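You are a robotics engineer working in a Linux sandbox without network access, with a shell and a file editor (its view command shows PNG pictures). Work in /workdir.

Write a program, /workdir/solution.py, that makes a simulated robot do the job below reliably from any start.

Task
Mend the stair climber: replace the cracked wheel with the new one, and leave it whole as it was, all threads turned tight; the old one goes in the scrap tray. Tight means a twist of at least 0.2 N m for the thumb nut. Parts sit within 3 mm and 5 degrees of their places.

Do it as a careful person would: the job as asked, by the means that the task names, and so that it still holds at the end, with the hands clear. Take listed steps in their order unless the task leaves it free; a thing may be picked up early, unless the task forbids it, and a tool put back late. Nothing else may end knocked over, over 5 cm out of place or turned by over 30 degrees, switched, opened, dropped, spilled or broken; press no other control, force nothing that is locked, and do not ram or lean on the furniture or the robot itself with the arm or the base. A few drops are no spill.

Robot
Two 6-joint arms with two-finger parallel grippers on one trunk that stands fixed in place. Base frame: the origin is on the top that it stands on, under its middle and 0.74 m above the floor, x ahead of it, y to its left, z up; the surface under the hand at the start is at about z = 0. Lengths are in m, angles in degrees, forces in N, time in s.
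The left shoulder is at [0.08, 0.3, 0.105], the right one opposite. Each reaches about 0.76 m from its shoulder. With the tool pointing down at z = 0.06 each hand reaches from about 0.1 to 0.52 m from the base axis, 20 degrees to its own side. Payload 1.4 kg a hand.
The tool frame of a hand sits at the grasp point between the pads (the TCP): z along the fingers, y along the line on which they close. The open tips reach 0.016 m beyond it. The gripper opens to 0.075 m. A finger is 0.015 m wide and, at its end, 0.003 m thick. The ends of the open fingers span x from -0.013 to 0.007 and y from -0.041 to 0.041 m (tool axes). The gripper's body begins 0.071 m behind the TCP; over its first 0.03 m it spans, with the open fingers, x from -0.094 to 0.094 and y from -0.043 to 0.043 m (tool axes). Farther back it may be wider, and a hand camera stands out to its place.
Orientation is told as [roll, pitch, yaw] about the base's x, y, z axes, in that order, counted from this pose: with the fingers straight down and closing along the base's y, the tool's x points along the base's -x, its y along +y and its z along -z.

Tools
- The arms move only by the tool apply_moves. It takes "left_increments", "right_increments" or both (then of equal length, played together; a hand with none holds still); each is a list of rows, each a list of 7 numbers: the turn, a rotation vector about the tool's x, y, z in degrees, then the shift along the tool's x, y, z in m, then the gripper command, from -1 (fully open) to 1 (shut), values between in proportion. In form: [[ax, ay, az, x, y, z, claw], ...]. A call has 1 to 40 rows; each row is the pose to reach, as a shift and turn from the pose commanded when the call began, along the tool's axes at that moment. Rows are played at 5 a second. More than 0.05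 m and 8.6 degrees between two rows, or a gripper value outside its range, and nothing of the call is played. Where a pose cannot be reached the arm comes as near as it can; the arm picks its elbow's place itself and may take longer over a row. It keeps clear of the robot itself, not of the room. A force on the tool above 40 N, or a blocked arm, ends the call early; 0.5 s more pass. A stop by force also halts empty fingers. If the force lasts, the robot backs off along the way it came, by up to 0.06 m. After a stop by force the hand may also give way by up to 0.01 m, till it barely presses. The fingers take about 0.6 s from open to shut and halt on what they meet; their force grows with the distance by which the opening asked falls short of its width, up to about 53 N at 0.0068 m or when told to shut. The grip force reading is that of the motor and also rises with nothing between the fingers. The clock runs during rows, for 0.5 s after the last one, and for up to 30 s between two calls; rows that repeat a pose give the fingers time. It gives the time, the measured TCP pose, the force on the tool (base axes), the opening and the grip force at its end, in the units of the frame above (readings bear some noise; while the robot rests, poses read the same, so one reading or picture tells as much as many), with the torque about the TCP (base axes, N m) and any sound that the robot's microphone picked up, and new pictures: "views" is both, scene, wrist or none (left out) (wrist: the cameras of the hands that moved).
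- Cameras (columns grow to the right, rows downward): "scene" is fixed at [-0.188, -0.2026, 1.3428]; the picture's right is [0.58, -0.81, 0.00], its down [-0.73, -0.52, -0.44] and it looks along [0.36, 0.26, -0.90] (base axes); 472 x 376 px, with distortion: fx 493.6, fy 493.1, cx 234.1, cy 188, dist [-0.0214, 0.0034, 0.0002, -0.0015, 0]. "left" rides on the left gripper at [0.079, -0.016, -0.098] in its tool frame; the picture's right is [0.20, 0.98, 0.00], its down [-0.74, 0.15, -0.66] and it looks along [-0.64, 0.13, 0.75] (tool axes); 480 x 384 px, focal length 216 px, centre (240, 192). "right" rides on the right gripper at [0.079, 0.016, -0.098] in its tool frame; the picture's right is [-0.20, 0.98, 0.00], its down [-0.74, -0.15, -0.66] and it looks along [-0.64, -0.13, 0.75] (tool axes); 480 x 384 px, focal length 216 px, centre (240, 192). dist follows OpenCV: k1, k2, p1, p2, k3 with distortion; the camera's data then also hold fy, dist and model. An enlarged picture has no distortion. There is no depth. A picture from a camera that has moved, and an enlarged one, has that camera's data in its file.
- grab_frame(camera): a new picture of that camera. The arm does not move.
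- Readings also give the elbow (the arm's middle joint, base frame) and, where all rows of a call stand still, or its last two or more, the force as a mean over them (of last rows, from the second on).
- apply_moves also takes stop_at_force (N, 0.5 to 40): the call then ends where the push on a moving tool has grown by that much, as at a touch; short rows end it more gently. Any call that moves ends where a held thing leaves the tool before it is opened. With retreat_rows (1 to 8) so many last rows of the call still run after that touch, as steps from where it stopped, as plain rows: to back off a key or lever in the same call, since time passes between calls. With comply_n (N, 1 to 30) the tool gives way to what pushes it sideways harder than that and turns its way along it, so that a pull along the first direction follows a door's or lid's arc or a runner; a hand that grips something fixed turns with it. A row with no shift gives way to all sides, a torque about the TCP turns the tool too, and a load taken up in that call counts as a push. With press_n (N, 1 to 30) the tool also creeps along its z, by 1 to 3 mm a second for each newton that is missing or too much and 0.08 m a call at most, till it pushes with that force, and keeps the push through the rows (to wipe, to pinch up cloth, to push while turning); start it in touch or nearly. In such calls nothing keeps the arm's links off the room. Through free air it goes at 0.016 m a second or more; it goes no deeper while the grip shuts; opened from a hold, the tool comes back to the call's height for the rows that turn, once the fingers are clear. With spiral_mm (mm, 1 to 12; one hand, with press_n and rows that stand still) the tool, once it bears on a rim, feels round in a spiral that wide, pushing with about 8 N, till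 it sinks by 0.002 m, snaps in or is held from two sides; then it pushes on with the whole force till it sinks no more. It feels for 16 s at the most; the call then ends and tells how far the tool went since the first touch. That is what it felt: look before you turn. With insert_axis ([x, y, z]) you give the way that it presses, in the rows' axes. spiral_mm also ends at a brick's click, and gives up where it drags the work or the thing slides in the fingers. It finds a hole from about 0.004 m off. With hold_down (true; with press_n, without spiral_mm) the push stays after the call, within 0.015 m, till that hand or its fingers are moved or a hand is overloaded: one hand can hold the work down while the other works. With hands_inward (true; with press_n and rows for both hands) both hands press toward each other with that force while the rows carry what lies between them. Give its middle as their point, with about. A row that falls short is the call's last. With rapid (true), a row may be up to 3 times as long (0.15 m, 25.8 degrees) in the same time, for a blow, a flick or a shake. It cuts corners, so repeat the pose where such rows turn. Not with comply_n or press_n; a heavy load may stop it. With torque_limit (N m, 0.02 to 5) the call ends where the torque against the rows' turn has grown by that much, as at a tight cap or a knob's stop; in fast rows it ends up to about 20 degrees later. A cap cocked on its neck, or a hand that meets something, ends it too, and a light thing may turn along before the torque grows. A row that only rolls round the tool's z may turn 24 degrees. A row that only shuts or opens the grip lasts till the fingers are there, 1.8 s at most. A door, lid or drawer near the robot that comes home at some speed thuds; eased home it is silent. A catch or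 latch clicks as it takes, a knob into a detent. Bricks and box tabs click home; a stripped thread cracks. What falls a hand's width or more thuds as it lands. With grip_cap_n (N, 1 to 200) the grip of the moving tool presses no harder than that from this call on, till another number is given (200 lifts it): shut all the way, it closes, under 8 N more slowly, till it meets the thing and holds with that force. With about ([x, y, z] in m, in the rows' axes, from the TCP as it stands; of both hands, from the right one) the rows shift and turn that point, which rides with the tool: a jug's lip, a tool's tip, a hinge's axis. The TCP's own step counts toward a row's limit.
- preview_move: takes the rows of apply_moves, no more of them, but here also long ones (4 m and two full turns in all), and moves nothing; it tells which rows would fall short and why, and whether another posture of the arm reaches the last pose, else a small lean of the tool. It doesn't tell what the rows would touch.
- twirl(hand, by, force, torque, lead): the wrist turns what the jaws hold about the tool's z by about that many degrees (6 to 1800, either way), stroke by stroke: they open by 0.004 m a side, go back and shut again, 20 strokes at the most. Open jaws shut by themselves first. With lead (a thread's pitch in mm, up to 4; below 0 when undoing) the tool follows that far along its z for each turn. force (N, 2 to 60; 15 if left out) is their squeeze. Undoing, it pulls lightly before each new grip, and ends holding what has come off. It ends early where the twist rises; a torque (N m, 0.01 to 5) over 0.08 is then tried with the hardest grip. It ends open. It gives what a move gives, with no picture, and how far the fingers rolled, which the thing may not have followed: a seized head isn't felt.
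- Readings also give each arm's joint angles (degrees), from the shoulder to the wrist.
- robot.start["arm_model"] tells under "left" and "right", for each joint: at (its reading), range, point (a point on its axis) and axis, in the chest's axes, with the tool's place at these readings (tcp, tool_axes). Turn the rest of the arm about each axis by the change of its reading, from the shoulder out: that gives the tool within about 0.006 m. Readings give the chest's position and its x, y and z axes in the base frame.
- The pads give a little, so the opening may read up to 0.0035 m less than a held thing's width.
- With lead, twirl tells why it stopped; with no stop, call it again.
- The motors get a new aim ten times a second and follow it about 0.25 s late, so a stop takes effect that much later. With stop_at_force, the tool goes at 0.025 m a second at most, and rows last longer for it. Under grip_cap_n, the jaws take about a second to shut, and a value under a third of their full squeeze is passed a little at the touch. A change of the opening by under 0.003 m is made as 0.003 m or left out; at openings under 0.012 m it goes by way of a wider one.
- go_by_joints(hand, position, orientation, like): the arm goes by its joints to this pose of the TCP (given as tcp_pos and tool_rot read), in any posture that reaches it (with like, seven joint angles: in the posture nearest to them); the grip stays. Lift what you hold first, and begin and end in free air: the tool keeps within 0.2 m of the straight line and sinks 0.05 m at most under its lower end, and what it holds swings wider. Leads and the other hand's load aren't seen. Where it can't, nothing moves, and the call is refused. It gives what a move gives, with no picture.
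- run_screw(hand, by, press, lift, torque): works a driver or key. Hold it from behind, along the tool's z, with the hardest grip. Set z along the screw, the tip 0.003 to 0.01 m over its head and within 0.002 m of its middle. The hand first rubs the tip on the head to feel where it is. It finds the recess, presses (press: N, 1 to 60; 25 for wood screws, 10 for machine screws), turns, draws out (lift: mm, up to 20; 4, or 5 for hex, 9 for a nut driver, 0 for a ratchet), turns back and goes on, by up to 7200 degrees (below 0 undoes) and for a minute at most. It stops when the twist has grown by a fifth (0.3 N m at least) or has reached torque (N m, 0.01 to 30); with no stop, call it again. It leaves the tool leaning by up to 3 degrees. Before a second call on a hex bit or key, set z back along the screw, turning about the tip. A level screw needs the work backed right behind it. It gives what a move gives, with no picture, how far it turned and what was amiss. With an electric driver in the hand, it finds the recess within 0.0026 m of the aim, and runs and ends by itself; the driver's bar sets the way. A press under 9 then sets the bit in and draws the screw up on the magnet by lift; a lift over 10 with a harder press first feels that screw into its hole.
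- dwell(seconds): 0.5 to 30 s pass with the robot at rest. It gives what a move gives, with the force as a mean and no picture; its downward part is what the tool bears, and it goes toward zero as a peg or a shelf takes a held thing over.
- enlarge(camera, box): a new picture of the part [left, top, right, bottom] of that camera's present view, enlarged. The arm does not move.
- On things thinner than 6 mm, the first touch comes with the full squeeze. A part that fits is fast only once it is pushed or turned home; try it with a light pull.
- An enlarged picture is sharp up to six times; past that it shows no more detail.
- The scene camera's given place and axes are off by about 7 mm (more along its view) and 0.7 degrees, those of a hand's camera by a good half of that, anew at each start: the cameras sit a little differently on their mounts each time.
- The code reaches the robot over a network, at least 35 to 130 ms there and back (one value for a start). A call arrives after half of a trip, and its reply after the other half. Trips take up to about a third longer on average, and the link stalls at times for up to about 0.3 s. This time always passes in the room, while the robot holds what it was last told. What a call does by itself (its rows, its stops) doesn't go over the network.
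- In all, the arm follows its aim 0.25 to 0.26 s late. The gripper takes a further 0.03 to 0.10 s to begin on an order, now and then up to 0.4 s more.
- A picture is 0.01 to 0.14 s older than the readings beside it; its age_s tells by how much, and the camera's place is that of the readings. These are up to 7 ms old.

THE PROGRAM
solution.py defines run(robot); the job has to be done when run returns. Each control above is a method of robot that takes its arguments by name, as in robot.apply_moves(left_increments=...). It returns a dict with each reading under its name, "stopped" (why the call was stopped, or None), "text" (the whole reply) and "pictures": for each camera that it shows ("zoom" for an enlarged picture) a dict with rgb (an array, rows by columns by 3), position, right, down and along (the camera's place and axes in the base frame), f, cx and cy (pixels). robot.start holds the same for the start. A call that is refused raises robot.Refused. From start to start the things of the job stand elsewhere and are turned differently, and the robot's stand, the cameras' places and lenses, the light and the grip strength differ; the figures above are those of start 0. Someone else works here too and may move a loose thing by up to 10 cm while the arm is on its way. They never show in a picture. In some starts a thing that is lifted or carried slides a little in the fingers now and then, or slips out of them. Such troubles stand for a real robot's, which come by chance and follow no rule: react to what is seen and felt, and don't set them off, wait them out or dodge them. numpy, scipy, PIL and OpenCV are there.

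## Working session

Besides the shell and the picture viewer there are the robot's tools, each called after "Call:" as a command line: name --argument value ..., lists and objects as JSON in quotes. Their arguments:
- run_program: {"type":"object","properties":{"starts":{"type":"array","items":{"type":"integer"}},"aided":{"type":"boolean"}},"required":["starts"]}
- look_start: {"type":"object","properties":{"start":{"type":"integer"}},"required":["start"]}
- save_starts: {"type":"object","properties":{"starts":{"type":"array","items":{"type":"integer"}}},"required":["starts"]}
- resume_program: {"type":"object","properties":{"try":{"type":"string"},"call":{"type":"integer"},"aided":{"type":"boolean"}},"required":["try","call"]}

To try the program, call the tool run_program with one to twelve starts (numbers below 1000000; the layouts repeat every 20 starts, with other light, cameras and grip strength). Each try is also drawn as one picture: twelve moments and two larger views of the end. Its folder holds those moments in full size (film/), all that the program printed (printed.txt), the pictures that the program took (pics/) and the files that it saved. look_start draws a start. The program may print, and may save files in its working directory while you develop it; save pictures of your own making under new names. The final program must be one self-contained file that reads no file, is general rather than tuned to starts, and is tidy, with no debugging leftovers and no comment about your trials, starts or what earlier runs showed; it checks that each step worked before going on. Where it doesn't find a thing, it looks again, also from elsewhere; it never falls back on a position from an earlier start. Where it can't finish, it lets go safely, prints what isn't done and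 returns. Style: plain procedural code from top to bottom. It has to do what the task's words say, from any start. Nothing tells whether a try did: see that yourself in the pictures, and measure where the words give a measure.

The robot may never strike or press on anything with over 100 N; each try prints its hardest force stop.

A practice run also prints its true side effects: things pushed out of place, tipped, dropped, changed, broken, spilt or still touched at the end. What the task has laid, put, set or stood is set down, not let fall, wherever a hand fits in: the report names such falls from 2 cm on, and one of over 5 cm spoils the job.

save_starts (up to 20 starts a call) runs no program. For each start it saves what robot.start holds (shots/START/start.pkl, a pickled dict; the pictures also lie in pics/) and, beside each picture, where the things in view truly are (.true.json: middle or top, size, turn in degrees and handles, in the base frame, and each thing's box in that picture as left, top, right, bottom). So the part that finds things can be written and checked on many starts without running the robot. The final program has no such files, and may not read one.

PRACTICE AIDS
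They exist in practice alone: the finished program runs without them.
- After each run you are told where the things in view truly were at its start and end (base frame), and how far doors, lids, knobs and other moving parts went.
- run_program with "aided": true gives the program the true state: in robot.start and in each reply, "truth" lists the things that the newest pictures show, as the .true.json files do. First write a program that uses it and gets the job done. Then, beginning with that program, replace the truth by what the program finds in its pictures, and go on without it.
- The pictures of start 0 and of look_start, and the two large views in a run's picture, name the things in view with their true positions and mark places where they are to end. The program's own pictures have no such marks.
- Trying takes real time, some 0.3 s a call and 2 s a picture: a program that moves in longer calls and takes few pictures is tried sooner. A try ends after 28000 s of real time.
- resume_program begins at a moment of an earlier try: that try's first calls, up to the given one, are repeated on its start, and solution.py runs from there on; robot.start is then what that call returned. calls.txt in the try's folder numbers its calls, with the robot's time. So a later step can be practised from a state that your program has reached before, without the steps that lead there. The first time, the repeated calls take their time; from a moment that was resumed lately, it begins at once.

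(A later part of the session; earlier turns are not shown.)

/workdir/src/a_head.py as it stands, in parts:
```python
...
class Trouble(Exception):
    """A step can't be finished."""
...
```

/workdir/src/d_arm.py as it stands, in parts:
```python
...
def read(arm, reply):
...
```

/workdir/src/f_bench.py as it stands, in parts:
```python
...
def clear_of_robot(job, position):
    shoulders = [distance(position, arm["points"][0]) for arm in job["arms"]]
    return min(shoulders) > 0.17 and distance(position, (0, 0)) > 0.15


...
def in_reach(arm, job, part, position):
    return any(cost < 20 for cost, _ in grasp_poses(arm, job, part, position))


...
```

```bash
cd /workdir && cat src/e_sense.py src/f_bench.py
```

```text
# ---------------------------------------------------------------- looking

def around(T, radius, foot, top):
    return carry(T, np.vstack([circle(UP * z, radius, 0, 12)[:, :3] for z in (foot, top)]))


def enlarged(robot, camera, whole, points):
    """A new picture of that part of a camera's view in which these points lie, or of all of it."""
    low, high = np.zeros(2), np.array(whole["open"].shape[::-1], float)
    if points is not None:
        pixels = np.clip(project(whole, points), low, high)
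        size = np.clip((np.ptp(pixels, axis=0) / high).max() * 1.1, 0.18, 1) * high
        low = np.clip((pixels.min(0) + pixels.max(0) - size) / 2, low, high - size)
        high = low + size
    reply = robot.enlarge(camera=camera, box=[int(round(v)) for v in (*low, *high)])
    return make_view(reply["pictures"]["zoom"], whole["camera"])


def scene_view(job, points=None):
    return enlarged(job["robot"], "scene", job["scene"], points)


def hand_view(arm, points=None):
    """A view from the hand's camera with the fingers masked."""
    view = enlarged(arm["robot"], arm["side"], dict(arm["lens"], camera=tool(arm) @ arm["mount"]), points)
    if arm["calibrated"]:
        view = covered(view, [carry(tool(arm), hull) for hull in finger_hulls(arm["opening"])], 0.0012)
    return view


def past_load(arm, view):
    """The view with what the hand holds masked too."""
    if not arm["held"]:
        return view
    return covered(view, [hull_of(solid) for solid in solids_of(arm["held"]["kind"], tool(arm) @ arm["grasp"])], 0.0015)


def calibrate_camera(arm):
    """Finds how the camera sits on the hand from where it sees the fingertips."""
    grip(arm, 0.05)
    outline, T = finger_outline(arm["opening"]), tool(arm)
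    view = hand_view(arm, around(T, 0.042, -0.025, 0.02))
    seen, support = best_fit(view, lambda eye: outline, T, [0.005] * 3 + [0.4] * 3, 0.012, 0.85)
    if support > 0.7:
        arm["mount"], arm["calibrated"] = inverse(seen) @ view["camera"], True
    return arm["calibrated"]


def align(arm, job):
    """Corrects the arm's offsets by a look at the climber."""
    view = past_load(arm, hand_view(arm, around(job["climber"], 0.095, 0.02, 0.07)))
    for shift, angle, span in ((0.004, 1.5, 0.008), (0.012, 4, 0.025), (0.02, 5, 0.05)):
        seen, support = best_fit(view, lambda eye: climber_outline(eye, job), job["climber"],
                                 [shift] * 3 + [angle] * 3, span, 0.65)
        if support > 0.5:
            arm["offset"] = solve(arm, job["climber"] @ inverse(seen) @ tool(arm), arm["q"]) - arm["q"]
            return True
    return False


def recognise_climber(view, job):
    """The whole climber's pose in a view that is only roughly placed, or None."""
    for _, star in find_stars(view, job["climber"][:2, 3], 0.08, PLATE_SEAT)[:2]:
        plate, _ = best_fit(view, plate_outline, star, [0.012] * 3 + [4] * 3, 0.006, 0.75)
        fits = [best_fit(view, lambda eye: climber_outline(eye, job), plate @ level(-UP * PLATE_SEAT, 120 * k),
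                         [0.006] * 3 + [3] * 3, 0.0, 0.7) for k in range(3)]
        seen, support = max(fits, key=lambda fit: fit[1])
        if support > 0.6:
            return seen
    return None


def tyre_brightness(view, job, climber, wheel):
    tyre = placed(circle(UP * 0.029, 0.0335, 0, 60), wheel["seat"])
    points = carry(climber, in_sight(tyre, carry(inverse(climber), view["camera"][:3, 3]), climber_solids(job))[:, :3])
    points = points[is_open(view, project(view, points))]
    return np.median(colour_at(view, points).mean(1)) if len(points) > 8 else np.nan


def survey_climber(arm, job):
    """Measures the climber's place and tells the cracked wheel, with its pale worn tyre, from the black ones."""
    view = hand_view(arm, around(job["climber"], 0.12, 0.02, 0.07))
    seen = recognise_climber(view, job)
    if seen is None:
        return False

    def offsets(place):
        return solve(arm, level((*place[:2], 0), place[2]) @ inverse(seen) @ tool(arm), arm["q"]) - arm["q"]

    # Of the level places on the bench, take the one that needs the least joint offsets.
    place, steps = np.array([*seen[:2, 3], heading(seen)]), np.diag([0.001, 0.001, 0.2])
    slopes = np.array([offsets(place + step) - offsets(place) for step in steps]).T
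    place = place - steps @ np.linalg.lstsq(slopes, offsets(place), rcond=None)[0]
    job["climber"], arm["offset"] = level((*place[:2], 0), place[2]), offsets(place)
    tyres = np.array([tyre_brightness(view, job, seen, wheel) for wheel in job["wheels"]])
    if np.isnan(tyres).any() or tyres.max() < 1.4 * np.median(tyres):
        return False
    job["cracked"] = job["wheels"][int(np.argmax(tyres))]
    job["cracked"]["name"] = "cracked wheel"
    return True


def fit_part(view, kind, guess, shift, span):
    """The pose of a loose or held part near the guess, or None."""
    spin = {"nut": 12, "plate": 8, "wheel": 0.1}[kind]
    seen, support = best_fit(view, LOOSE_OUTLINES[kind], guess, [shift] * 3 + [1.5, 1.5, spin], span, 0.75)
    return seen if support > 0.5 else None


def see(arm, job, part):
    """Measures where a part is from the hand above it. False if it isn't where it was thought to be."""
    if part["place"] == "climber":
        part["pose"] = job["climber"] @ part["seat"]
        return align(arm, job)
    kind = KINDS[part["kind"]]
    view = hand_view(arm, around(part["pose"], kind["radius"] + 0.018, 0, kind["height"]))
    seen = fit_part(view, part["kind"], level(part["pose"][:3, 3], heading(part["pose"])), 0.006, 0.018)
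    if seen is not None:
        part["pose"] = seen
    return seen is not None


def see_grasp(arm):
    """Measures how the held part sits in the fingers."""
    kind, guess = arm["held"]["kind"], tool(arm) @ arm["grasp"]
    view = hand_view(arm, around(guess, KINDS[kind]["radius"] + 0.004, 0, KINDS[kind]["height"]))
    seen = fit_part(view, kind, guess, 0.003, 0.006)
    if seen is not None:
        arm["grasp"] = inverse(tool(arm)) @ seen
    return seen is not None


def nut_height(arm, job, nut, guess):
    """How far a nut on its stud stands over its seat, or None if it isn't seen there."""
    T = raised(job["climber"] @ nut["seat"], guess)
    view = hand_view(arm, around(T, 0.018, 0, 0.015))
    seen, support = best_fit(view, ring_outline, T, [0.0002, 0.0002, 0.003, 0.1, 0.1, 0.1], 0.0, 0.7)
    return seen[2, 3] - NUT_SEAT if support > 0.5 else None
# ---------------------------------------------------------------- getting about over the bench

def obstacles(job, but=None):
    """Everything known to stand on the bench, as solids."""
    local = np.array(climber_solids(job, but) + [[0.01, y, 0.085, 0, 0.02] for y in (-0.03, 0.03)])
    solids = np.c_[carry(job["climber"], local[:, :3] * [1, 1, 0])[:, :2], local[:, 2:]].tolist()
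    for part in job["parts"]:
        if part["place"] in ("bench", "tray") and part is not but and part["pose"] is not None:
            solids += solids_of(part["kind"], part["pose"])
    if job["tray"] is not None:
        solids += [[*carry(job["tray"], point)[:2], 0.008, 0, TRAY["rim"]] for point in tray_outline(UP)[:, :3]]
    return np.array(solids)


def overlap(points, solids, margin):
    """How far the points would have to rise to be clear over all solids within the margin."""
    near = np.linalg.norm(points[:, None, :2] - solids[:, :2], axis=-1) < solids[:, 2] + margin
    return max(0.0, ((solids[:, 4] - points[:, None, 2]) * near).max())


def load_points(arm):
    points = hand_points(arm["opening"])
    if arm["held"]:
        solids = solids_of(arm["held"]["kind"], np.eye(4))
        points = np.vstack([points] + [carry(arm["grasp"], hull_of(solid)[:12]) for solid in solids])
    return points


def travel(arm, job, goal, opening=None):
    """Goes up, across and down to a pose, no higher than it takes to clear what is on the way."""
    start, solids, points = tool(arm), obstacles(job), load_points(arm)
    height = max(start[2, 3], goal[2, 3])
    for _ in range(4):
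        lifted, over = raised(start, height - start[2, 3]), raised(goal, height - goal[2, 3])
        across = line(arm, lifted, over, 0.02)
        rise = max(overlap(carry(raised(forward(arm, q + arm["offset"])[0], -0.014), points), solids, 0.02)
                   for q in across)
        if rise < 0.001:
            break
        height += rise
    path = line(arm, start, lifted, 0.01) if height > start[2, 3] + 0.002 else []
    path += across + (line(arm, over, goal, 0.01) if height > goal[2, 3] + 0.002 else [])
    if follow(arm, path, opening=opening):
        raise Trouble("the hand ran into something")


def clear_of_robot(job, position):
    shoulders = [distance(position, arm["points"][0]) for arm in job["arms"]]
    return min(shoulders) > 0.17 and distance(position, (0, 0)) > 0.15


def rated_poses(arm, job, part, make_pose, rise):
    """The tool poses, by yaw, at which the hand is clear and can also stand higher: (cost, pose), best first."""
    solids, points = obstacles(job, but=part), hand_points(KINDS[part["kind"]]["width"] + FINGER_ROOM)
    facing, rated = bearing(arm, make_pose(0)[:3, 3]), []
    for angle in (0, 30, -30, 60, -60, 90, -90):
        T = make_pose(facing + angle)
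        try:
            low, high = (forward(arm, eased(arm, raised(T, up)) + arm["offset"])[0] for up in (0, rise))
        except Trouble:
            continue
        forced = [np.degrees(np.linalg.norm(difference(reached, T)[3:])) for reached in (low, high)]
        if overlap(carry(low, points), solids, 0.006) == 0:
            rated.append((forced[0] + forced[1] + abs(angle) / 60, low))
    return sorted(rated, key=lambda entry: entry[0])


def grasp_poses(arm, job, part, position):
    point = np.asarray(position) + UP * KINDS[part["kind"]]["grip"]
    return rated_poses(arm, job, part, lambda yaw: hand_down(point, yaw), 0.0)


def placing_poses(arm, job, position, rise=0.0):
    """Poses of the tool that hold its part level at this position, turned any way."""
    back = inverse(arm["grasp"])
    return rated_poses(arm, job, arm["held"], lambda yaw: level(position, yaw - heading(back)) @ back, rise)


def in_reach(arm, job, part, position):
    return any(cost < 20 for cost, _ in grasp_poses(arm, job, part, position))


def choose_spot(arms, job, part):
    """A bare spot on the bench near the climber where these arms can set the part down and take it again."""
    grid, radius = job["grid"], KINDS[part["kind"]]["radius"]
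    taken = obstacles(job, but=part)[:, :3].tolist() + job["blocked"]
    taken += [[*other["spot"][:2], KINDS[other["kind"]]["radius"] + 0.008] for other in job["parts"]
              if other is not part and other["spot"] is not None]
    taken = np.array(taken)
    gap = (np.linalg.norm(grid[..., None, :] - taken[:, :2], axis=-1) - taken[:, 2]).min(-1) - radius
    unseen = np.maximum(0, radius + 0.015 - distance_transform_edt(job["bare"]) * (grid[1, 0, 0] - grid[0, 0, 0]))
    offsets = grid - job["climber"][:2, 3]
    cost = np.linalg.norm(offsets, axis=-1) + 8 * unseen + 2 * np.maximum(0, 0.045 - gap)
    for arm in arms:
        stretch = np.linalg.norm(grid - arm["points"][0, :2], axis=-1)
        cost = cost + 3 * np.maximum(0, stretch - 0.37) + 3 * np.maximum(0, 0.22 - stretch)
    # The leaflet stands beyond the climber's front.
    cost[(gap < 0.02) | (offsets @ job["climber"][:2, 0] > 0.05)] = np.inf
    for cell in np.argsort(cost, axis=None)[:300]:
        spot = np.r_[grid.reshape(-1, 2)[cell], 0]
        if np.isfinite(cost.flat[cell]) and clear_of_robot(job, spot) and all(in_reach(arm, job, part, spot) for arm in arms):
            return spot
    raise Trouble("there is no room on the bench for the " + part["name"])


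def spot_is_bare(arm, spot, radius):
    view = past_load(arm, hand_view(arm, around(pose(spot), radius + 0.06, 0, 0)))
    grid = ground_grid(spot, radius + 0.06, 0.003)
    bare, shown = bare_bench(view, grid)
    return (shown & ~bare & (np.linalg.norm(grid - spot[:2], axis=-1) < radius + 0.005)).sum() < 12


def viewpoint(arm, position, height, angle=0):
    """A pose from which the hand's camera has the position in full view, in front of the fingers."""
    facing = bearing(arm, position)
    point = np.r_[position[:2], height] + 0.015 * toward(facing + angle)
    stretch = distance(point, arm["points"][0])
    return hand_down(point + (np.clip(stretch, 0.2, 0.4) - stretch) * toward(facing), facing + angle)


def sightings(view, job, part, centre, half):
    """Places in the view where the part may lie, leaving out what is known to be another part."""
    others = [(job["climber"] @ other["seat"] if other["place"] == "climber" else other["pose"])
              for other in job["parts"] if other is not part and other["kind"] == part["kind"] and other["place"] != "hand"]
    apart = {"nut": 0.02, "wheel": 0.055, "plate": 0.0}[part["kind"]]
    return [T for T in find_parts(view, part["kind"], centre, half)
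            if all(other is None or distance(T[:3, 3], other[:3, 3]) > apart for other in others)][:3]


def search(arm, job, part):
    """Yields places where a lost part may lie: seen from here, by the scene camera, then from round about."""
    last = job["climber"][:3, 3] if part["pose"] is None else part["pose"][:3, 3]
    yield from sightings(hand_view(arm), job, part, last, 0.14)
    for half in (0.15, 0.4):
        yield from sightings(scene_view(job, around(pose(last), half, 0, 0)), job, part, last, half)
    for reach, count in ((0.0, 1), (0.1, 5), (0.22, 8)):
        for k in range(count):
            centre = last + reach * toward(360 * k / count)
            lookout = viewpoint(arm, centre, 0.16)
            if clear_of_robot(job, lookout[:3, 3]) and carry(inverse(job["climber"]), lookout[:3, 3])[0] < 0.07:
                travel(arm, job, lookout)
                yield from sightings(hand_view(arm), job, part, centre, 0.13)
```

```bash
cd /workdir && cat src/g_handle.py src/h_nuts.py src/i_job.py src/z_dev.py
```

```text
# ---------------------------------------------------------------- taking and placing

def hover_over(arm, job, part):
    """Brings the open fingers over a part and measures it. Returns the pose to grip it at, or None."""
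    kind = KINDS[part["kind"]]
    poses = grasp_poses(arm, job, part, part["pose"][:3, 3])
    if not poses or poses[0][0] > 40:
        return None
    goal, before = poses[0][1], part["pose"]
    if part["kind"] == "plate" and part["place"] == "bench":
        goal = plate_grip(arm, job, part)
    travel(arm, job, raised(goal, kind["height"] + TIP + 0.012 - kind["grip"]), kind["width"] + FINGER_ROOM)
    return pose(part["pose"][:3, 3] - before[:3, 3]) @ goal if see(arm, job, part) else None


def plate_grip(arm, job, plate):
    """The pose to grip the plate at, so that the wrist is at ease both here and over its seat."""
    needed = wrapped(heading(job["climber"]) - heading(plate["pose"]))
    over_seat = bearing(arm, job["climber"][:3, 3])
    poses = grasp_poses(arm, job, plate, plate["pose"][:3, 3])
    return min(poses, key=lambda entry: entry[0] + abs(wrapped(heading(entry[1]) + needed - over_seat)) / 30)[1]


def find(arm, job, part):
    """Hovers over a part, wherever it has got to. Returns the pose to grip it at."""
    if part["place"] == "climber":
        part["pose"] = job["climber"] @ part["seat"]
    last = part["pose"]
    goal = None if last is None else hover_over(arm, job, part)
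    if goal is None and part["place"] == "bench":
        for place in search(arm, job, part):
            if part["kind"] == "plate":
                place = spun(place, 120 * round(wrapped(heading(last) - heading(place)) / 120))
            part["pose"] = place
            goal = hover_over(arm, job, part)
            if goal is not None:
                break
            part["pose"] = last
    if goal is None:
        raise Trouble("the " + part["name"] + " can't be found within reach")
    return goal


def straddle(arm, job, part, goal):
    """Lowers the open fingers round a part. False if it has moved or they miss it."""
    offset = goal[:3, 3] - part["pose"][:3, 3]
    for attempt in range(3):
        if attempt:
            move(arm, raised(goal, 0.018), 0.006)
            settle(arm, raised(goal, 0.018))
        move(arm, goal, 0.004)
        if not see(arm, job, part):
            return False
        goal = pose(part["pose"][:3, 3] + offset, goal[:3, :3])
        miss = np.abs(carry(inverse(goal), tool(arm)[:3, 3]))
        if (miss < np.array([0.0018, 0.003, 0.0013]) * (1 + 0.3 * attempt)).all():
            return True
    return False


def close_on(arm, part):
    grip(arm, 0.0)
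    if abs(arm["opening"] - KINDS[part["kind"]]["width"]) > 0.004:
        grip(arm, KINDS[part["kind"]]["width"] + FINGER_ROOM)
        return False
    return True


def hold(arm, part):
    """Notes that the part is in the fingers."""
    grasp = inverse(tool(arm)) @ part["pose"]
    grasp[1, 3] = 0.0
    arm["held"], arm["grasp"], part["place"] = part, grasp, "hand"


def take(arm, job, part):
    """Picks a loose part off the bench or the climber."""
    for _ in range(4):
        if straddle(arm, job, part, find(arm, job, part)) and close_on(arm, part):
            height = STUD_TOP + 0.006 - part["pose"][2, 3] if part["place"] == "climber" else 0.012
            hold(arm, part)
            start = tool(arm)
            move(arm, raised(start, height), 0.004, free=False)
            if tool(arm)[2, 3] - start[2, 3] < height - 0.007:
                raise Trouble("the " + part["name"] + " doesn't come off")
            see_grasp(arm)
            return
    raise Trouble("the " + part["name"] + " can't be gripped")


def lower(arm, goal, push, pace=0.004):
    """Aims the tool a little below the goal. Returns how far above that aim something holds it."""
    move(arm, raised(goal, -push), pace, free=False)
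    return tool(arm)[2, 3] - goal[2, 3] + push


def let_go(arm, place):
    part = arm["held"]
    relax(arm)
    part["pose"], part["place"], arm["held"] = tool(arm) @ arm["grasp"], place, None
    grip(arm, KINDS[part["kind"]]["width"] + FINGER_ROOM)


def set_down(arm, job, position, place):
    """Lowers the held part till it stands, and lets go."""
    part = arm["held"]
    see_grasp(arm)
    goal = placing_poses(arm, job, position)[0][1]
    travel(arm, job, raised(goal, 0.015))
    for push in np.arange(0.005, 0.03, 0.004):
        if lower(arm, goal, push) > 0.0035:
            break
    let_go(arm, place)
    see(arm, job, part)
    move(arm, raised(tool(arm), 0.025), 0.008)


def park(arm, job, arms):
    """Sets the held part down on a bare spot that all these arms reach."""
    part = arm["held"]
    radius = KINDS[part["kind"]]["radius"]
    for _ in range(6):
        if part["spot"] is None:
            part["spot"] = choose_spot(arms, job, part)
        poses = placing_poses(arm, job, part["spot"])
        if poses:
            travel(arm, job, raised(poses[0][1], 0.05))
            if spot_is_bare(arm, part["spot"], radius):
                set_down(arm, job, part["spot"], "bench")
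                part["spot"] = None
                return
        job["blocked"].append([*part["spot"][:2], 0.01])
        part["spot"] = None
    raise Trouble("there is no room on the bench for the " + part["name"])


def with_part(arm, job, part, step):
    """Takes the part and does the step with it; a part that slips out is found and taken again."""
    for _ in range(5):
        try:
            if arm["held"] is not part:
                take(arm, job, part)
            return step()
        except Slipped:
            last = tool(arm) @ arm["grasp"]
            part["pose"], part["place"], arm["held"] = level((*last[:2, 3], 0), heading(last)), "bench", None
    raise Trouble("the " + part["name"] + " keeps slipping out of the fingers")


def line_up(arm, job, height, yaw, tolerance):
    """Hovers with the held part this high over its seat, in line with it as closely as the camera tells."""
    part = arm["held"]
    seat = raised(job["climber"] @ part["seat"], height)

    def goal():
        back = inverse(arm["grasp"])
        return (seat if yaw is None else level(seat[:3, 3], yaw - heading(back))) @ back

    travel(arm, job, raised(goal(), 0.004))
    align(arm, job)
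    see_grasp(arm)
    # The plate has to be in line at its three holes, the others at their middle.
    points = np.array(AXLES if yaw is None else [np.zeros(3)])
    for attempt in range(10):
        settle(arm, goal(), tolerance, tries=2)
        if not align(arm, job):
            raise Trouble("the climber can't be seen past the " + part["name"])
        miss = np.linalg.norm((carry(tool(arm) @ arm["grasp"], points) - carry(seat, points))[:, :2], axis=1).max()
        if miss < tolerance * (1 + 0.1 * attempt):
            break
    return raised(goal(), -height)


def sink(arm, height):
    """Aims straight down by this much from where the tool is. Returns how far it stays above that."""
    return lower(arm, tool(arm), height, 0.003)


def put_on(arm, job):
    """Slides the held wheel or plate down over its studs onto its seat."""
    part = arm["held"]
    seat = job["climber"] @ part["seat"]
    height = STUD_TOP + 0.003 - seat[2, 3]
    yaw = None if part["kind"] == "plate" else heading(placing_poses(arm, job, seat[:3, 3], height + 0.012)[0][1])
    for _ in range(8):
        goal = line_up(arm, job, height, yaw, 0.0005 if yaw is None else 0.0008)
        while True:
            left = tool(arm)[2, 3] - goal[2, 3]
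            if sink(arm, min(left + 0.006, 0.02)) > 0.004:
                break
        align(arm, job)
        see_grasp(arm)
        if (tool(arm) @ arm["grasp"])[2, 3] - seat[2, 3] < 0.0025:
            let_go(arm, "climber")
            move(arm, raised(tool(arm), 0.025), 0.006)
            return
        move(arm, raised(goal, height + 0.004), 0.004, free=False)
    raise Trouble("the " + part["name"] + " doesn't go on")
# ---------------------------------------------------------------- the thumb nuts
# A nut is turned in strokes of the wrist: to a higher yaw undoes it, to a lower one does it up.

def stroke_ends(arm, point):
    """The lowest and the highest yaw that the wrist can give the hand at this point."""
    facing, ends = bearing(arm, point), []
    for side in (-1, 1):
        angles = [angle for angle in range(116, 40, -2)
                  if room(arm, joints_for(arm, hand_down(point + UP * 0.02, facing + side * angle))) > 5]
        if not angles:
            raise Trouble("a nut is out of the arm's reach")
        ends.append(facing + side * angles[0])
    return ends


def swing(arm, axis, yaw, heights, pace=20, centre=False, **options):
    """Rolls the hand to a yaw round an upright axis, aiming the TCP from one height to another."""
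    T = tool(arm)
    first = bearing(arm, axis) + wrapped(heading(T) - bearing(arm, axis))
    off_axis, count, path = (T[:3, 3] - axis) * [1, 1, 0], int(abs(yaw - first) / pace) + 1, [arm["q"]]
    for share in np.arange(1, count + 1) / count:
        angle = share * (yaw - first)
        point = np.r_[axis[:2], np.interp(share, (0, 1), heights)]
        point += carry(level((0, 0, 0), angle), off_axis) * (1 - share * centre)
        path.append(eased(arm, hand_down(point, first + angle), path[-1]))
    return follow(arm, path[1:], free=centre, rapid=pace > 7, **options)


def swing_back(arm, job, axis, yaw, height):
    """Opens the fingers and rolls them back round the nut for a new stroke."""
    z = axis[2] + KINDS["nut"]["grip"] + height
    swing(arm, axis, yaw, (z, z), centre=True, opening=KINDS["nut"]["width"] + FINGER_ROOM)
    align(arm, job)


def undo(arm, job, nut):
    """Unscrews a nut, pulling lightly, till it comes away in the fingers."""
    seat = job["climber"] @ nut["seat"]
    axis, grip_height = seat[:3, 3], KINDS["nut"]["grip"]
    low, high = stroke_ends(arm, axis + UP * grip_height)
    goal = hand_down(axis + UP * grip_height, low)
    travel(arm, job, raised(goal, 0.022), KINDS["nut"]["width"] + FINGER_ROOM)
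    if not (see(arm, job, nut) and straddle(arm, job, nut, goal)):
        raise Trouble("the fingers don't get round a nut")
    nut["seated"], height = False, 0.0
    for _ in range(24):
        z, before = axis[2] + grip_height + height, tool(arm)[2, 3]
        swing(arm, axis, high, (z, z + 0.006), opening=0.0)
        if arm["opening"] < KINDS["nut"]["width"] - 0.004:
            raise Trouble("a nut has left its stud")
        if tool(arm)[2, 3] - before > 0.003:
            before = tool(arm)[2, 3]
            move(arm, raised(tool(arm), 0.01), 0.004, free=False)
            if tool(arm)[2, 3] - before > 0.005:
                nut["pose"] = level(tool(arm)[:3, 3] - UP * grip_height, heading(tool(arm)) + 15)
                hold(arm, nut)
                see_grasp(arm)
                return
        height = min(height + THREAD_PITCH * (high - low) / 360, THREAD_LENGTH)
        swing_back(arm, job, axis, low, height)
    raise Trouble("a nut doesn't come off")


def start_thread(arm, job, nut, low, high):
    """Sets the held nut on its stud and turns it till it holds against a light pull."""
    axis = (job["climber"] @ nut["seat"])[:3, 3]
    for _ in range(10):
        goal = line_up(arm, job, STUD_TOP + 0.003 - NUT_SEAT, high, 0.00045)
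        sink(arm, tool(arm)[2, 3] - goal[2, 3] - THREAD_LENGTH + 0.004)
        align(arm, job)
        z = goal[2, 3] + THREAD_LENGTH
        if tool(arm)[2, 3] < z + 0.002:
            swing(arm, axis, low, (z - 0.004, z - 0.004), pace=10)
            before = tool(arm)[2, 3]
            move(arm, raised(tool(arm), 0.008), 0.004, free=False)
            if tool(arm)[2, 3] - before < 0.003:
                let_go(arm, "climber")
                return
        move(arm, raised(tool(arm), 0.01), 0.004, free=False)
    raise Trouble("a nut doesn't catch its thread")
# ---------------------------------------------------------------- the job

def make_part(name, kind, seat):
    return {"name": name, "kind": kind, "seat": seat, "place": "climber", "seated": True, "pose": None, "spot": None}


def make_job(robot):
    job = {"robot": robot, "arms": [make_arm(robot, side) for side in ("left", "right")],
           "scene": make_view(robot.start["pictures"]["scene"]), "tray": None, "blocked": [],
           "wheels": [make_part("wheel", "wheel", pose(axle + UP * WHEEL_SEAT)) for axle in AXLES],
           "nuts": [make_part("nut", "nut", pose(axle + UP * NUT_SEAT)) for axle in AXLES],
           "plate": make_part("plate", "plate", pose(UP * PLATE_SEAT))}
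    job["parts"] = job["wheels"] + job["nuts"] + [job["plate"]]
    return job


def wake(arm):
    """Lifts the hand off its rest and calibrates its camera, against another background if need be."""
    start = tool(arm)
    for angle in (0, 35, -35, 70):
        move(arm, spun(raised(start, 0.03), angle))
        if calibrate_camera(arm):
            return
    raise Trouble("the camera doesn't see the fingers")


def survey(job):
    """Finds the climber and measures it with the nearer hand. Returns that arm."""
    stars = find_stars(job["scene"], (0.3, 0.0), 0.45, PLATE_SEAT)
    if not stars:
        raise Trouble("the climber can't be seen")
    sighted = stars[0][1][:3, 3] * [1, 1, 0]
    job["climber"] = level(sighted, heading(stars[0][1]))
    arm = min(job["arms"], key=lambda arm: distance(sighted, arm["points"][0]))
    wake(arm)
    for back, angle in ((0.02, 0), (0.03, 45), (0.03, -45), (0.05, 0), (0.0, 90)):
        facing = bearing(arm, sighted) + angle
        travel(arm, job, hand_down(job["climber"][:3, 3] - back * toward(facing) + UP * 0.15, facing))
        if survey_climber(arm, job):
            break
    else:
        raise Trouble("the climber's cracked wheel can't be made out")
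    # The scene camera is off by much the same for everything on the bench.
    job["scene"]["camera"] = pose(job["climber"][:3, 3] - sighted) @ job["scene"]["camera"]
    views, centre = [job["scene"], scene_view(job), hand_view(arm)], job["climber"][:2, 3]
    job["grid"] = ground_grid(centre, 0.36, 0.01)
    job["bare"] = np.any([bare_bench(view, job["grid"])[0] for view in views], axis=0)
    job["tray"] = max((find_tray(view, centre, 0.55) for view in views[:2]), key=lambda found: found[1])[0]
    job["spare"] = dict(make_part("new wheel", "wheel", job["cracked"]["seat"]), place="bench")
    seen = [T for view in views[1::-1] for T in sightings(view, job, job["spare"], centre, 0.35)]
    job["spare"]["pose"] = seen[0] if seen else None
    job["parts"].append(job["spare"])
    for part in [job["plate"]] + job["nuts"]:
        part["spot"] = choose_spot([arm], job, part)
    return arm
# ================================================================ development only
import time as _time, pickle as _pickle, os as _os
np.set_printoptions(precision=2, suppress=True, linewidth=200)
_N = [0]
_LOG = []
_T0 = _time.time()
_TRUTH = [None]
class Spy:
    def __init__(s, robot):
        s._r = robot; s.start = robot.start; s.Refused = robot.Refused; _pickle.dump(dict(robot.start), open("start.pkl", "wb"))
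    def __getattr__(s, name):
        def call(**k):
            r = getattr(s._r, name)(**k)
            _N[0] += 1
            if r.get("truth"): _TRUTH[0] = r["truth"]
            _LOG.append((name, k, {a: b for a, b in r.items() if a != "pictures"}))
            if r.get("stopped") or name in ("twirl",) or "reach" in r["text"]:
                print("   [%d %s] %s" % (_N[0], name, " | ".join(l for l in r["text"].split("\n") if not l.startswith(("left_", "right_", "chest", "time_s")))[:600]))
            return r
        return call
def say(*a): print("[%d t%.0f]" % (_N[0], _time.time() - _T0), *a)
def show(arm, tag=""):
    r, s = arm["reply"], arm["side"]; T = tool(arm)
    say(tag, "tool", T[:3, 3] * 1000, "yaw %.1f lean %.1f" % (heading(T), lean(T)), "w %.1f" % (arm["opening"] * 1000), "F", r[s + "_force"], "M", r[s + "_moment"], "g", r[s + "_grasp_force"], "aim-q", arm["aim"] - arm["q"], "t", r["time_s"])
def truth(name):
    return [(t["centre"], t["yaw"], t["tilt"]) for t in (_TRUTH[0] or []) if t["name"] == name and "centre" in t]
_best_fit = best_fit
_K = [0]
_FITS = []
_JOB = [None]
def best_fit(view, shape, guess, spread, span, enough):
    T, support = _best_fit(view, shape, guess, spread, span, enough)
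    views = [view]
    d = difference(T, guess)
    say("      fit %.2f" % support, d[:3] * 1000, np.degrees(d[3:]))
    _FITS.append((_N[0], {k: v for k, v in view.items() if k not in ("rgb", "channels", "open")}, np.packbits(view["open"]), getattr(shape, "__name__", ""), T, support, [(p["name"], p["place"], p["seated"]) for p in _JOB[0]["parts"]] if _JOB[0] else None))
    im = np.clip(views[0]["rgb"], 0, 255).astype(np.uint8)[..., ::-1].copy()
    im[views[0]["open"] == 0] = im[views[0]["open"] == 0] // 2 + np.array([60, 0, 60], np.uint8)
    im = cv2.resize(im, None, fx=2, fy=2, interpolation=cv2.INTER_CUBIC)
    for p in trace(views[0], shape, T)[1]:
        cv2.circle(im, tuple(np.round((p * 2 + 0.5) * 8).astype(int).tolist()), 8, (0, 0, 255), -1, cv2.LINE_AA, 3)
    _K[0] += 1
    cv2.imwrite("fit_%03d_%d.jpg" % (_N[0], _K[0]), im, [cv2.IMWRITE_JPEG_QUALITY, 85])
    return T, support
def dump(): _pickle.dump(_LOG, open("log.pkl", "wb")); _pickle.dump(_FITS, open("fits.pkl", "wb"))
def checkpoint(tag, **state):
    """Call right after a move; resume at the printed call."""
    import copy
    def strip(o):
        if isinstance(o, dict): return {k: strip(v) for k, v in o.items() if k not in ("robot",)}
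        return o
    robots = []
    def walk(o, seen):
        if isinstance(o, dict) and id(o) not in seen:
            seen.add(id(o))
            if "robot" in o: robots.append((o, o["robot"])); o["robot"] = None
            for v in o.values(): walk(v, seen)
        elif isinstance(o, list):
            for v in o: walk(v, seen)
    walk(state, set())
    _pickle.dump((_N[0], state), open("ck_%s.pkl" % tag, "wb"))
    for o, r in robots: o["robot"] = r
    say("CHECKPOINT", tag, "call", _N[0])
def restore(path, robot):
    n, state = _pickle.load(open(path, "rb")); _N[0] = n
    def walk(o, seen):
        if isinstance(o, dict) and id(o) not in seen:
            seen.add(id(o))
            if "robot" in o: o["robot"] = robot
            for v in o.values(): walk(v, seen)
        elif isinstance(o, list):
            for v in o: walk(v, seen)
    walk(state, set())
    return state
def _wrap(name):
    f = globals()[name]
    def g(*a, **k):
        arm = a[0] if a and isinstance(a[0], dict) and "side" in a[0] else None
        tag = name + " " + " ".join(x["name"] for x in a if isinstance(x, dict) and "name" in x)
        if name in _BEFORE: say(">>", tag)
        r = f(*a, **k)
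        if name in _AFTER and arm is not None:
            extra = "" if r is None or isinstance(r, np.ndarray) and r.ndim == 2 else str(np.round(r * 1000, 2) if isinstance(r, float) else r)
            if name == "see_grasp": extra += " g %s tilt %s" % (arm["grasp"][:3, 3] * 1000, np.degrees(np.arcsin(arm["grasp"][:2, 2])))
            if name == "align": extra += " off %s" % arm["offset"]
            T = tool(arm); rep = arm["reply"]; sd = arm["side"]
            say(" ", tag, extra, "| tcp", T[:3, 3] * 1000, "yaw %.1f lean %.1f w %.1f" % (heading(T), lean(T), arm["opening"] * 1000), "F", rep[sd + "_force"], "Mz", rep[sd + "_moment"][2], moved() if name in _TRUE else "")
        return r
    globals()[name] = g
_PREV = {}
def moved():
    out = []
    now = {(t["name"], tuple(t["centre"]), t["yaw"], t["tilt"]) for t in (_TRUTH[0] or []) if "centre" in t and t["name"] not in ("leaflet", "stock carton")}
    if not _PREV: _PREV.update({k: 1 for k in now}); return ""
    for k in now:
        if k not in _PREV: out.append(k); _PREV[k] = 1
    return "TRUE %s" % out if out else ""
_BEFORE = {"take", "park", "undo", "put_on", "start_thread", "line_up", "set_down", "search", "tighten", "scrap"}
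_AFTER = {"travel", "align", "see", "see_grasp", "straddle", "close_on", "lower", "let_go", "settle", "spot_is_bare", "swing", "nut_height", "line_up"}
_TRUE = {"see", "see_grasp", "lower", "let_go", "swing", "line_up", "travel"}
for _n in _BEFORE | _AFTER:
    if _n in globals(): _wrap(_n)
```

```bash
cd /workdir && cat off.py t.py mont.py exp/common.py exp/e4.py && ls runs shots/0 shots/0/pics && cat shots/0/pics/000_scene.true.json | head -c 4000
```

```text
"""offline helpers"""
import glob, pickle, json, cv2, numpy as np, os
for p in sorted(glob.glob('/workdir/src/[a-y]_*.py')): exec(open(p).read())
np.set_printoptions(precision=2, suppress=True, linewidth=200)
def pic(path):
    d=json.load(open(path[:-4]+'.json')); d['rgb']=cv2.imread(path)[...,::-1].copy(); return d
class Fake: pass
def load(run):
    run=glob.glob('/workdir/runs/'+run+'*')[0]
    log=pickle.load(open(run+'/log.pkl','rb'))
    n=int(run.split('start')[-1])
    st=pickle.load(open(run+'/start.pkl','rb')) if os.path.exists(run+'/start.pkl') else pickle.load(open('/workdir/shots/%d/start.pkl'%n,'rb'))
    r=Fake(); r.start=st; r.log=log; r.dir=run
    return r
def at_call(r,arm,n):
    """arm state and picture at call n"""
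    for name,k,rep in r.log[:n]:
        if arm['side']+'_tcp_pos' in rep: last=rep
    read(arm,last)
    k=sum(name in('enlarge','grab_frame') for name,_,_ in r.log[:n])
    return pic([f for f in sorted(glob.glob(r.dir+'/pics/*.png'),key=lambda f:int(os.path.basename(f).split('_')[0])) if not os.path.basename(f).startswith('000')][k-1])
def draw(view,shape,T,name,k=2):
    im=np.clip(view['rgb'],0,255).astype(np.uint8)[...,::-1].copy()
    im[view['open']==0]=im[view['open']==0]//2+np.array([60,0,60],np.uint8)
    im=cv2.resize(im,None,fx=k,fy=k,interpolation=cv2.INTER_CUBIC)
    for p in trace(view,shape,T)[1]: cv2.circle(im,tuple(np.round((p*k+(k-1)/2)*8).astype(int).tolist()),10,(0,0,255),-1,cv2.LINE_AA,3)
    cv2.imwrite(name,im)
from off import *
import time
ims=[]
for i in range(20):
    r=Fake(); r.start=pickle.load(open('shots/%d/start.pkl'%i,'rb')); job=make_job(r); v=job['scene']
    star=find_stars(v,(0.3,0),0.45,PLATE_SEAT)[0][1]; job['climber']=level((*star[:2,3],0),heading(star)); c=star[:2,3]
    arm=min(job["arms"], key=lambda arm: distance(c, arm["points"][0]))
    job['grid']=ground_grid(c,0.36,0.01); job['bare']=bare_bench(v,job['grid'])[0]; job['tray']=find_tray(v,c,0.55)[0]
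    job["spare"] = dict(make_part("new wheel", "wheel", np.eye(4)), place="bench"); seen=sightings(v,job,job['spare'],c,0.35); job['spare']['pose']=seen[0] if seen else None; job['parts'].append(job['spare'])
    t=time.time()
    for part in [job["plate"]] + job["nuts"]: part["spot"] = choose_spot([arm], job, part)
    print(i,round(time.time()-t,1),[np.round(stroke_ends(arm,(job['climber']@n['seat'])[:3,3]+UP*0.019)-bearing(arm,(job['climber']@n['seat'])[:3,3])).tolist() for n in job['nuts']])
    g=ground_grid(c,0.36,0.0024); rgb,_=from_above(v,g,0); im=np.ascontiguousarray(np.clip(rgb,0,255).astype(np.uint8)[::-1,::-1,::-1][:300,:300])
    for part in [job["plate"]] + job["nuts"]:
        p=(150-(part['spot'][:2]-c)/0.0024)[::-1]; cv2.circle(im,tuple(p.astype(int).tolist()),int(KINDS[part['kind']]['radius']/0.0024),(0,255,0),1)
    cv2.putText(im,str(i),(4,18),0,0.6,(0,255,255),2); ims.append(im)
cv2.imwrite('tmp/m.png',np.vstack([np.hstack(ims[i:i+5]) for i in range(0,20,5)]))
import sys,cv2,numpy as np
out=sys.argv[1]; n=int(sys.argv[2]); fs=sys.argv[3:]
ims=[]
for f in fs:
    im=cv2.imread(f); im=cv2.resize(im,(480,384),interpolation=cv2.INTER_AREA)
    cv2.putText(im,f.split('/')[-1][:-4],(3,14),0,0.5,(0,255,255),1); ims.append(im)
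while len(ims)%n: ims.append(ims[0]*0)
cv2.imwrite(out,np.vstack([np.hstack(ims[i:i+n]) for i in range(0,len(ims),n)]))
def begin(robot, side=None):
    scene = make_view(robot.start["pictures"]["scene"])
    star = find_stars(scene, (0.3, 0), 0.45, PLATE_SEAT)[0][1]
    job = {"plate": True, "wheels": ["other"] * 3, "nuts": ["tight"] * 3, "board": np.eye(4)}
    job["climber"] = level((star[0, 3], star[1, 3], 0), heading(star))
    arm = make_arm(robot, side or ("left" if star[1, 3] > 0 else "right"))
    p = job["climber"][:3, 3]
    b = bearing(arm, p)
    move(arm, raised(tool(arm), 0.04)); show(arm, "up")
    say("cal", calibrate_camera(arm))
    move(arm, hand_down(p + UP * 0.15 + level((0, 0, 0), b)[:3, 0] * -0.005, b), 0.03); show(arm, "over")
    say("survey", survey_climber(arm, job), job["climber"][:3, 3], heading(job["climber"]), arm["offset"])
    say(job["wheels"])
    align(arm, job); say(arm["offset"])
    return arm, job
def run(robot):
    robot = Spy(robot)
    arm, job = begin(robot)
    k = job["axle"]
    nut = carry(job["climber"], AXLES[k] + UP * NUT_SEAT)
    c = nut + UP * (TIP + 0.003); z = c[2]
    lo, hi = ends(arm, c); say(lo, hi)
    T = hand_down(c, lo)
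    move(arm, raised(T, 0.022), opening=0.042); align(arm, job)
    follow(arm, line(arm, tool(arm), T, 0.004)); align(arm, job); say("miss", (tool(arm)[:3, 3] - c) * 1000)
    job["nuts"][k] = "other"
    def undo(z):
        z0 = tool(arm)[2, 3]
        swing(arm, nut, z, hi, 0.006, opening=0.0, rapid=True)
        return tool(arm)[2, 3] - z0 > 0.0035
    for i in range(16):
        if undo(z): break
        z += 0.00062
        swing(arm, nut, z, lo, 0, centre=True, opening=0.042, rapid=True); align(arm, job); say("miss", (tool(arm)[:3, 3] - [*c[:2], z]) * 1000)
    show(arm, "free"); say(nuts(), i, (tool(arm)[:3, 3] - c) * 1000)
    checkpoint("free", arm=arm, job=job, nut=nut, lo=lo, hi=hi)
    def put(d):
        move(arm, hand_down(nut + UP * 0.035, hi), 0.005); align(arm, job)
        g = see_held(arm, inverse(tool(arm)) @ pose(tool(arm)[:3, 3] - UP * 0.019))
        def goal(z): return hand_down(nut + UP * z + d - hand_down((0, 0, 0), hi)[:3, :3] @ g[:3, 3], hi)
        settle(arm, goal(0.012), 0.001, 2); align(arm, job)
        follow(arm, line(arm, tool(arm), goal(0.007), 0.002), free=False); align(arm, job); show(arm, "pressed"); say("PUT", d, "g", g[:3, 3] * 1000, "nut at", 1000 * ((tool(arm) @ g)[:3, 3] - nut), nuts())
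        command(arm, [arm["aim"]] * 2, press_n=6, spiral_mm=4); print(arm["reply"]["text"].split("\n")[-3:]); align(arm, job); show(arm, "spiral"); say("nut at", 1000 * ((tool(arm) @ g)[:3, 3] - nut), nuts())
    for d in ([1.5, 0], [0, -1.5], [-2, 1], [0, 0]):
        put(np.array([*d, 0]) * 0.001)
        arm["aim"] = arm["q"]
        move(arm, raised(tool(arm), 0.008), 0.004, free=False); say(nuts())
    dump()
runs:
002_start1
003_start4
004_start4
005_start4
006_start4
007_start4
007_start9
008_start24
009_start24
010_start4
011_start4
012_start4
013_start0
013_start13
013_start4
014_start0
014_start4
015_start0
015_start4

shots/0:
pics
start.pkl

shots/0/pics:
000_left.json
000_left.png
000_left.true.json
000_right.json
000_right.png
000_right.true.json
000_scene.json
000_scene.png
000_scene.true.json
{"time_s": 0.0, "things": [{"name": "wheel", "centre": [0.15, 0.097, 0.02], "size": [0.076, 0.076, 0.04], "yaw": 31.0, "tilt": 0, "foot_top_z": [0.0, 0.04], "box": [201, 238, 228, 265]}, {"name": "wheel", "centre": [0.389, 0.21, 0.045], "size": [0.076, 0.076, 0.04], "yaw": -90.0, "tilt": 0, "foot_top_z": [0.025, 0.065], "box": [219, 153, 244, 177]}, {"name": "wheel", "centre": [0.308, 0.257, 0.045], "size": [0.076, 0.076, 0.04], "yaw": -90.0, "tilt": 0, "foot_top_z": [0.025, 0.065], "box": [189, 164, 215, 190]}, {"name": "star plate", "centre": [0.348, 0.21, 0.08], "size": [0.122, 0.108, 0.027], "yaw": -90.0, "tilt": 0, "foot_top_z": [0.066, 0.093], "box": [197, 160, 236, 195]}, {"name": "thumb nut", "centre": [0.389, 0.21, 0.078], "size": [0.026, 0.026, 0.015], "yaw": -90.0, "tilt": 0, "foot_top_z": [0.071, 0.086], "box": [227, 155, 236, 164]}, {"name": "thumb nut", "centre": [0.308, 0.257, 0.078], "size": [0.026, 0.026, 0.015], "yaw": -90.0, "tilt": 0, "foot_top_z":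 [0.071, 0.086], "box": [197, 167, 206, 176]}, {"name": "thumb nut", "centre": [0.308, 0.163, 0.078], "size": [0.026, 0.026, 0.015], "yaw": -90.0, "tilt": 0, "foot_top_z": [0.071, 0.086], "box": [224, 183, 232, 193]}, {"name": "cracked wheel", "centre": [0.308, 0.163, 0.045], "size": [0.076, 0.076, 0.04], "yaw": -90.0, "tilt": 0, "foot_top_z": [0.025, 0.065], "box": [215, 181, 241, 207]}, {"name": "scrap tray", "top": [0.33, -0.125, 0.004], "size": [0.148, 0.108], "yaw": -90.0}, {"name": "stock carton", "centre": [0.475, -0.355, 0.025], "size": [0.1, 0.16, 0.05], "yaw": -89.0, "tilt": 0, "foot_top_z": [0.0, 0.05], "box": [387, 229, 445, 282]}, {"name": "stock carton", "centre": [0.285, -0.355, 0.025], "size": [0.1, 0.16, 0.05], "yaw": -91.0, "tilt": 0, "foot_top_z": [0.0, 0.05], "box": [364, 288, 415, 343]}, {"name": "scrap tray", "centre": [0.33, -0.125, 0.018], "size": [0.16, 0.12, 0.035], "yaw": -90.0, "tilt": 0, "foot_top_z": [0.0, 0.035], "box": [281, 213, 351, 278]}, {"name": "stock carton", "centre": [0.665, -0.355, 0.025], "size": [0.1, 0.16, 0.05], "yaw": -91.0, "tilt": 0, "foot_top_z": [0.0, 0.05], "box": [436, 168, 472, 232]}, {"name": "leaflet", "centre": [0.645, 0.123, 0.133], "size": [0.42, 0.193, 0.265], "yaw": -91.0, "tilt": 0, "foot_top_z": [0.0, 0.265], "box": [235, 29, 389, 185]}]}
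```

View /workdir/start0/pics/000_scene.png

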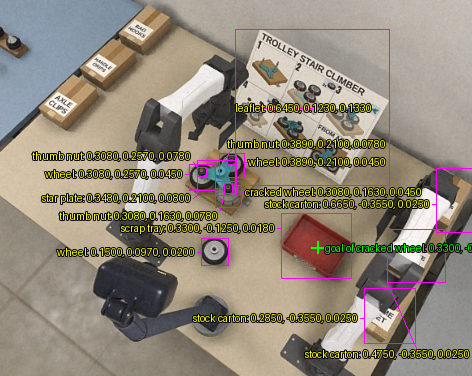

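```bash
cd /workdir && python3 - <<'P'
s=open('src/f_bench.py').read()
old=s[s.index('def clear_of_robot'):s.index('def rated_poses')]
new='''def clear_of_robot(job, position):
    """Whether a hand at this position, or at each of several, is clear of the trunk and the shoulders."""
    gaps = [np.linalg.norm(position[..., :2] - arm["points"][0, :2], axis=-1) - 0.17 for arm in job["arms"]]
    return np.min(gaps + [np.linalg.norm(position[..., :2], axis=-1) - 0.15], axis=0) > 0


'''
s=s.replace(old,new)
old=s[s.index('    # The leaflet stands beyond'):s.index('def spot_is_bare')]
new='''    # The leaflet stands beyond the climber's front.
    cost[(gap < 0.02) | (offsets @ job["climber"][:2, 0] > 0.05) | ~clear_of_robot(job, grid)] = np.inf
    while np.isfinite(cost.min()):
        spot = np.r_[grid[np.unravel_index(np.argmin(cost), cost.shape)], 0]
        if all(in_reach(arm, job, part, spot) for arm in arms):
            return spot
        cost[np.linalg.norm(grid - spot[:2], axis=-1) < 0.015] = np.inf
    raise Trouble("there is no room on the bench for the " + part["name"])


'''
s=s.replace(old,new)
open('src/f_bench.py','w').write(s)
P
time python3 t.py
```

```text
0 0.7 [[-116.0, 116.0], [-116.0, 116.0], [-116.0, 116.0]]
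1 0.2 [[-116.0, 116.0], [-116.0, 116.0], [-116.0, 116.0]]
2 0.2 [[-116.0, 116.0], [-116.0, 116.0], [-116.0, 116.0]]
3 0.8 [[-116.0, 116.0], [-116.0, 116.0], [-116.0, 116.0]]
4 0.2 [[-116.0, 116.0], [-116.0, 116.0], [-116.0, 116.0]]
5 0.2 [[-116.0, 116.0], [-116.0, 116.0], [-116.0, 116.0]]
6 0.2 [[-116.0, 116.0], [-116.0, 116.0], [-116.0, 116.0]]
7 0.2 [[-116.0, 116.0], [-116.0, 116.0], [-116.0, 116.0]]
8 0.2 [[-116.0, 116.0], [-116.0, 116.0], [-116.0, 116.0]]
9 0.2 [[-116.0, 116.0], [-116.0, 116.0], [-116.0, 116.0]]
10 0.2 [[-116.0, 116.0], [-116.0, 116.0], [-116.0, 116.0]]
11 0.2 [[-116.0, 116.0], [-116.0, 116.0], [-116.0, 116.0]]
12 0.2 [[-116.0, 116.0], [-116.0, 116.0], [-116.0, 116.0]]
13 3.8 [[-116.0, 116.0], [-90.0, 116.0], [-98.0, 116.0]]
14 0.2 [[-116.0, 116.0], [-116.0, 116.0], [-116.0, 116.0]]
15 0.2 [[-116.0, 116.0], [-116.0, 116.0], [-116.0, 116.0]]
16 0.2 [[-116.0, 116.0], [-116.0, 116.0], [-116.0, 116.0]]
17 0.2 [[-116.0, 116.0], [-116.0, 116.0], [-116.0, 116.0]]
18 0.2 [[-116.0, 116.0], [-116.0, 116.0], [-116.0, 116.0]]
19 0.2 [[-116.0, 116.0], [-116.0, 116.0], [-116.0, 116.0]]
real	0m25.203s
user	0m24.709s
sys	0m0.692s
```

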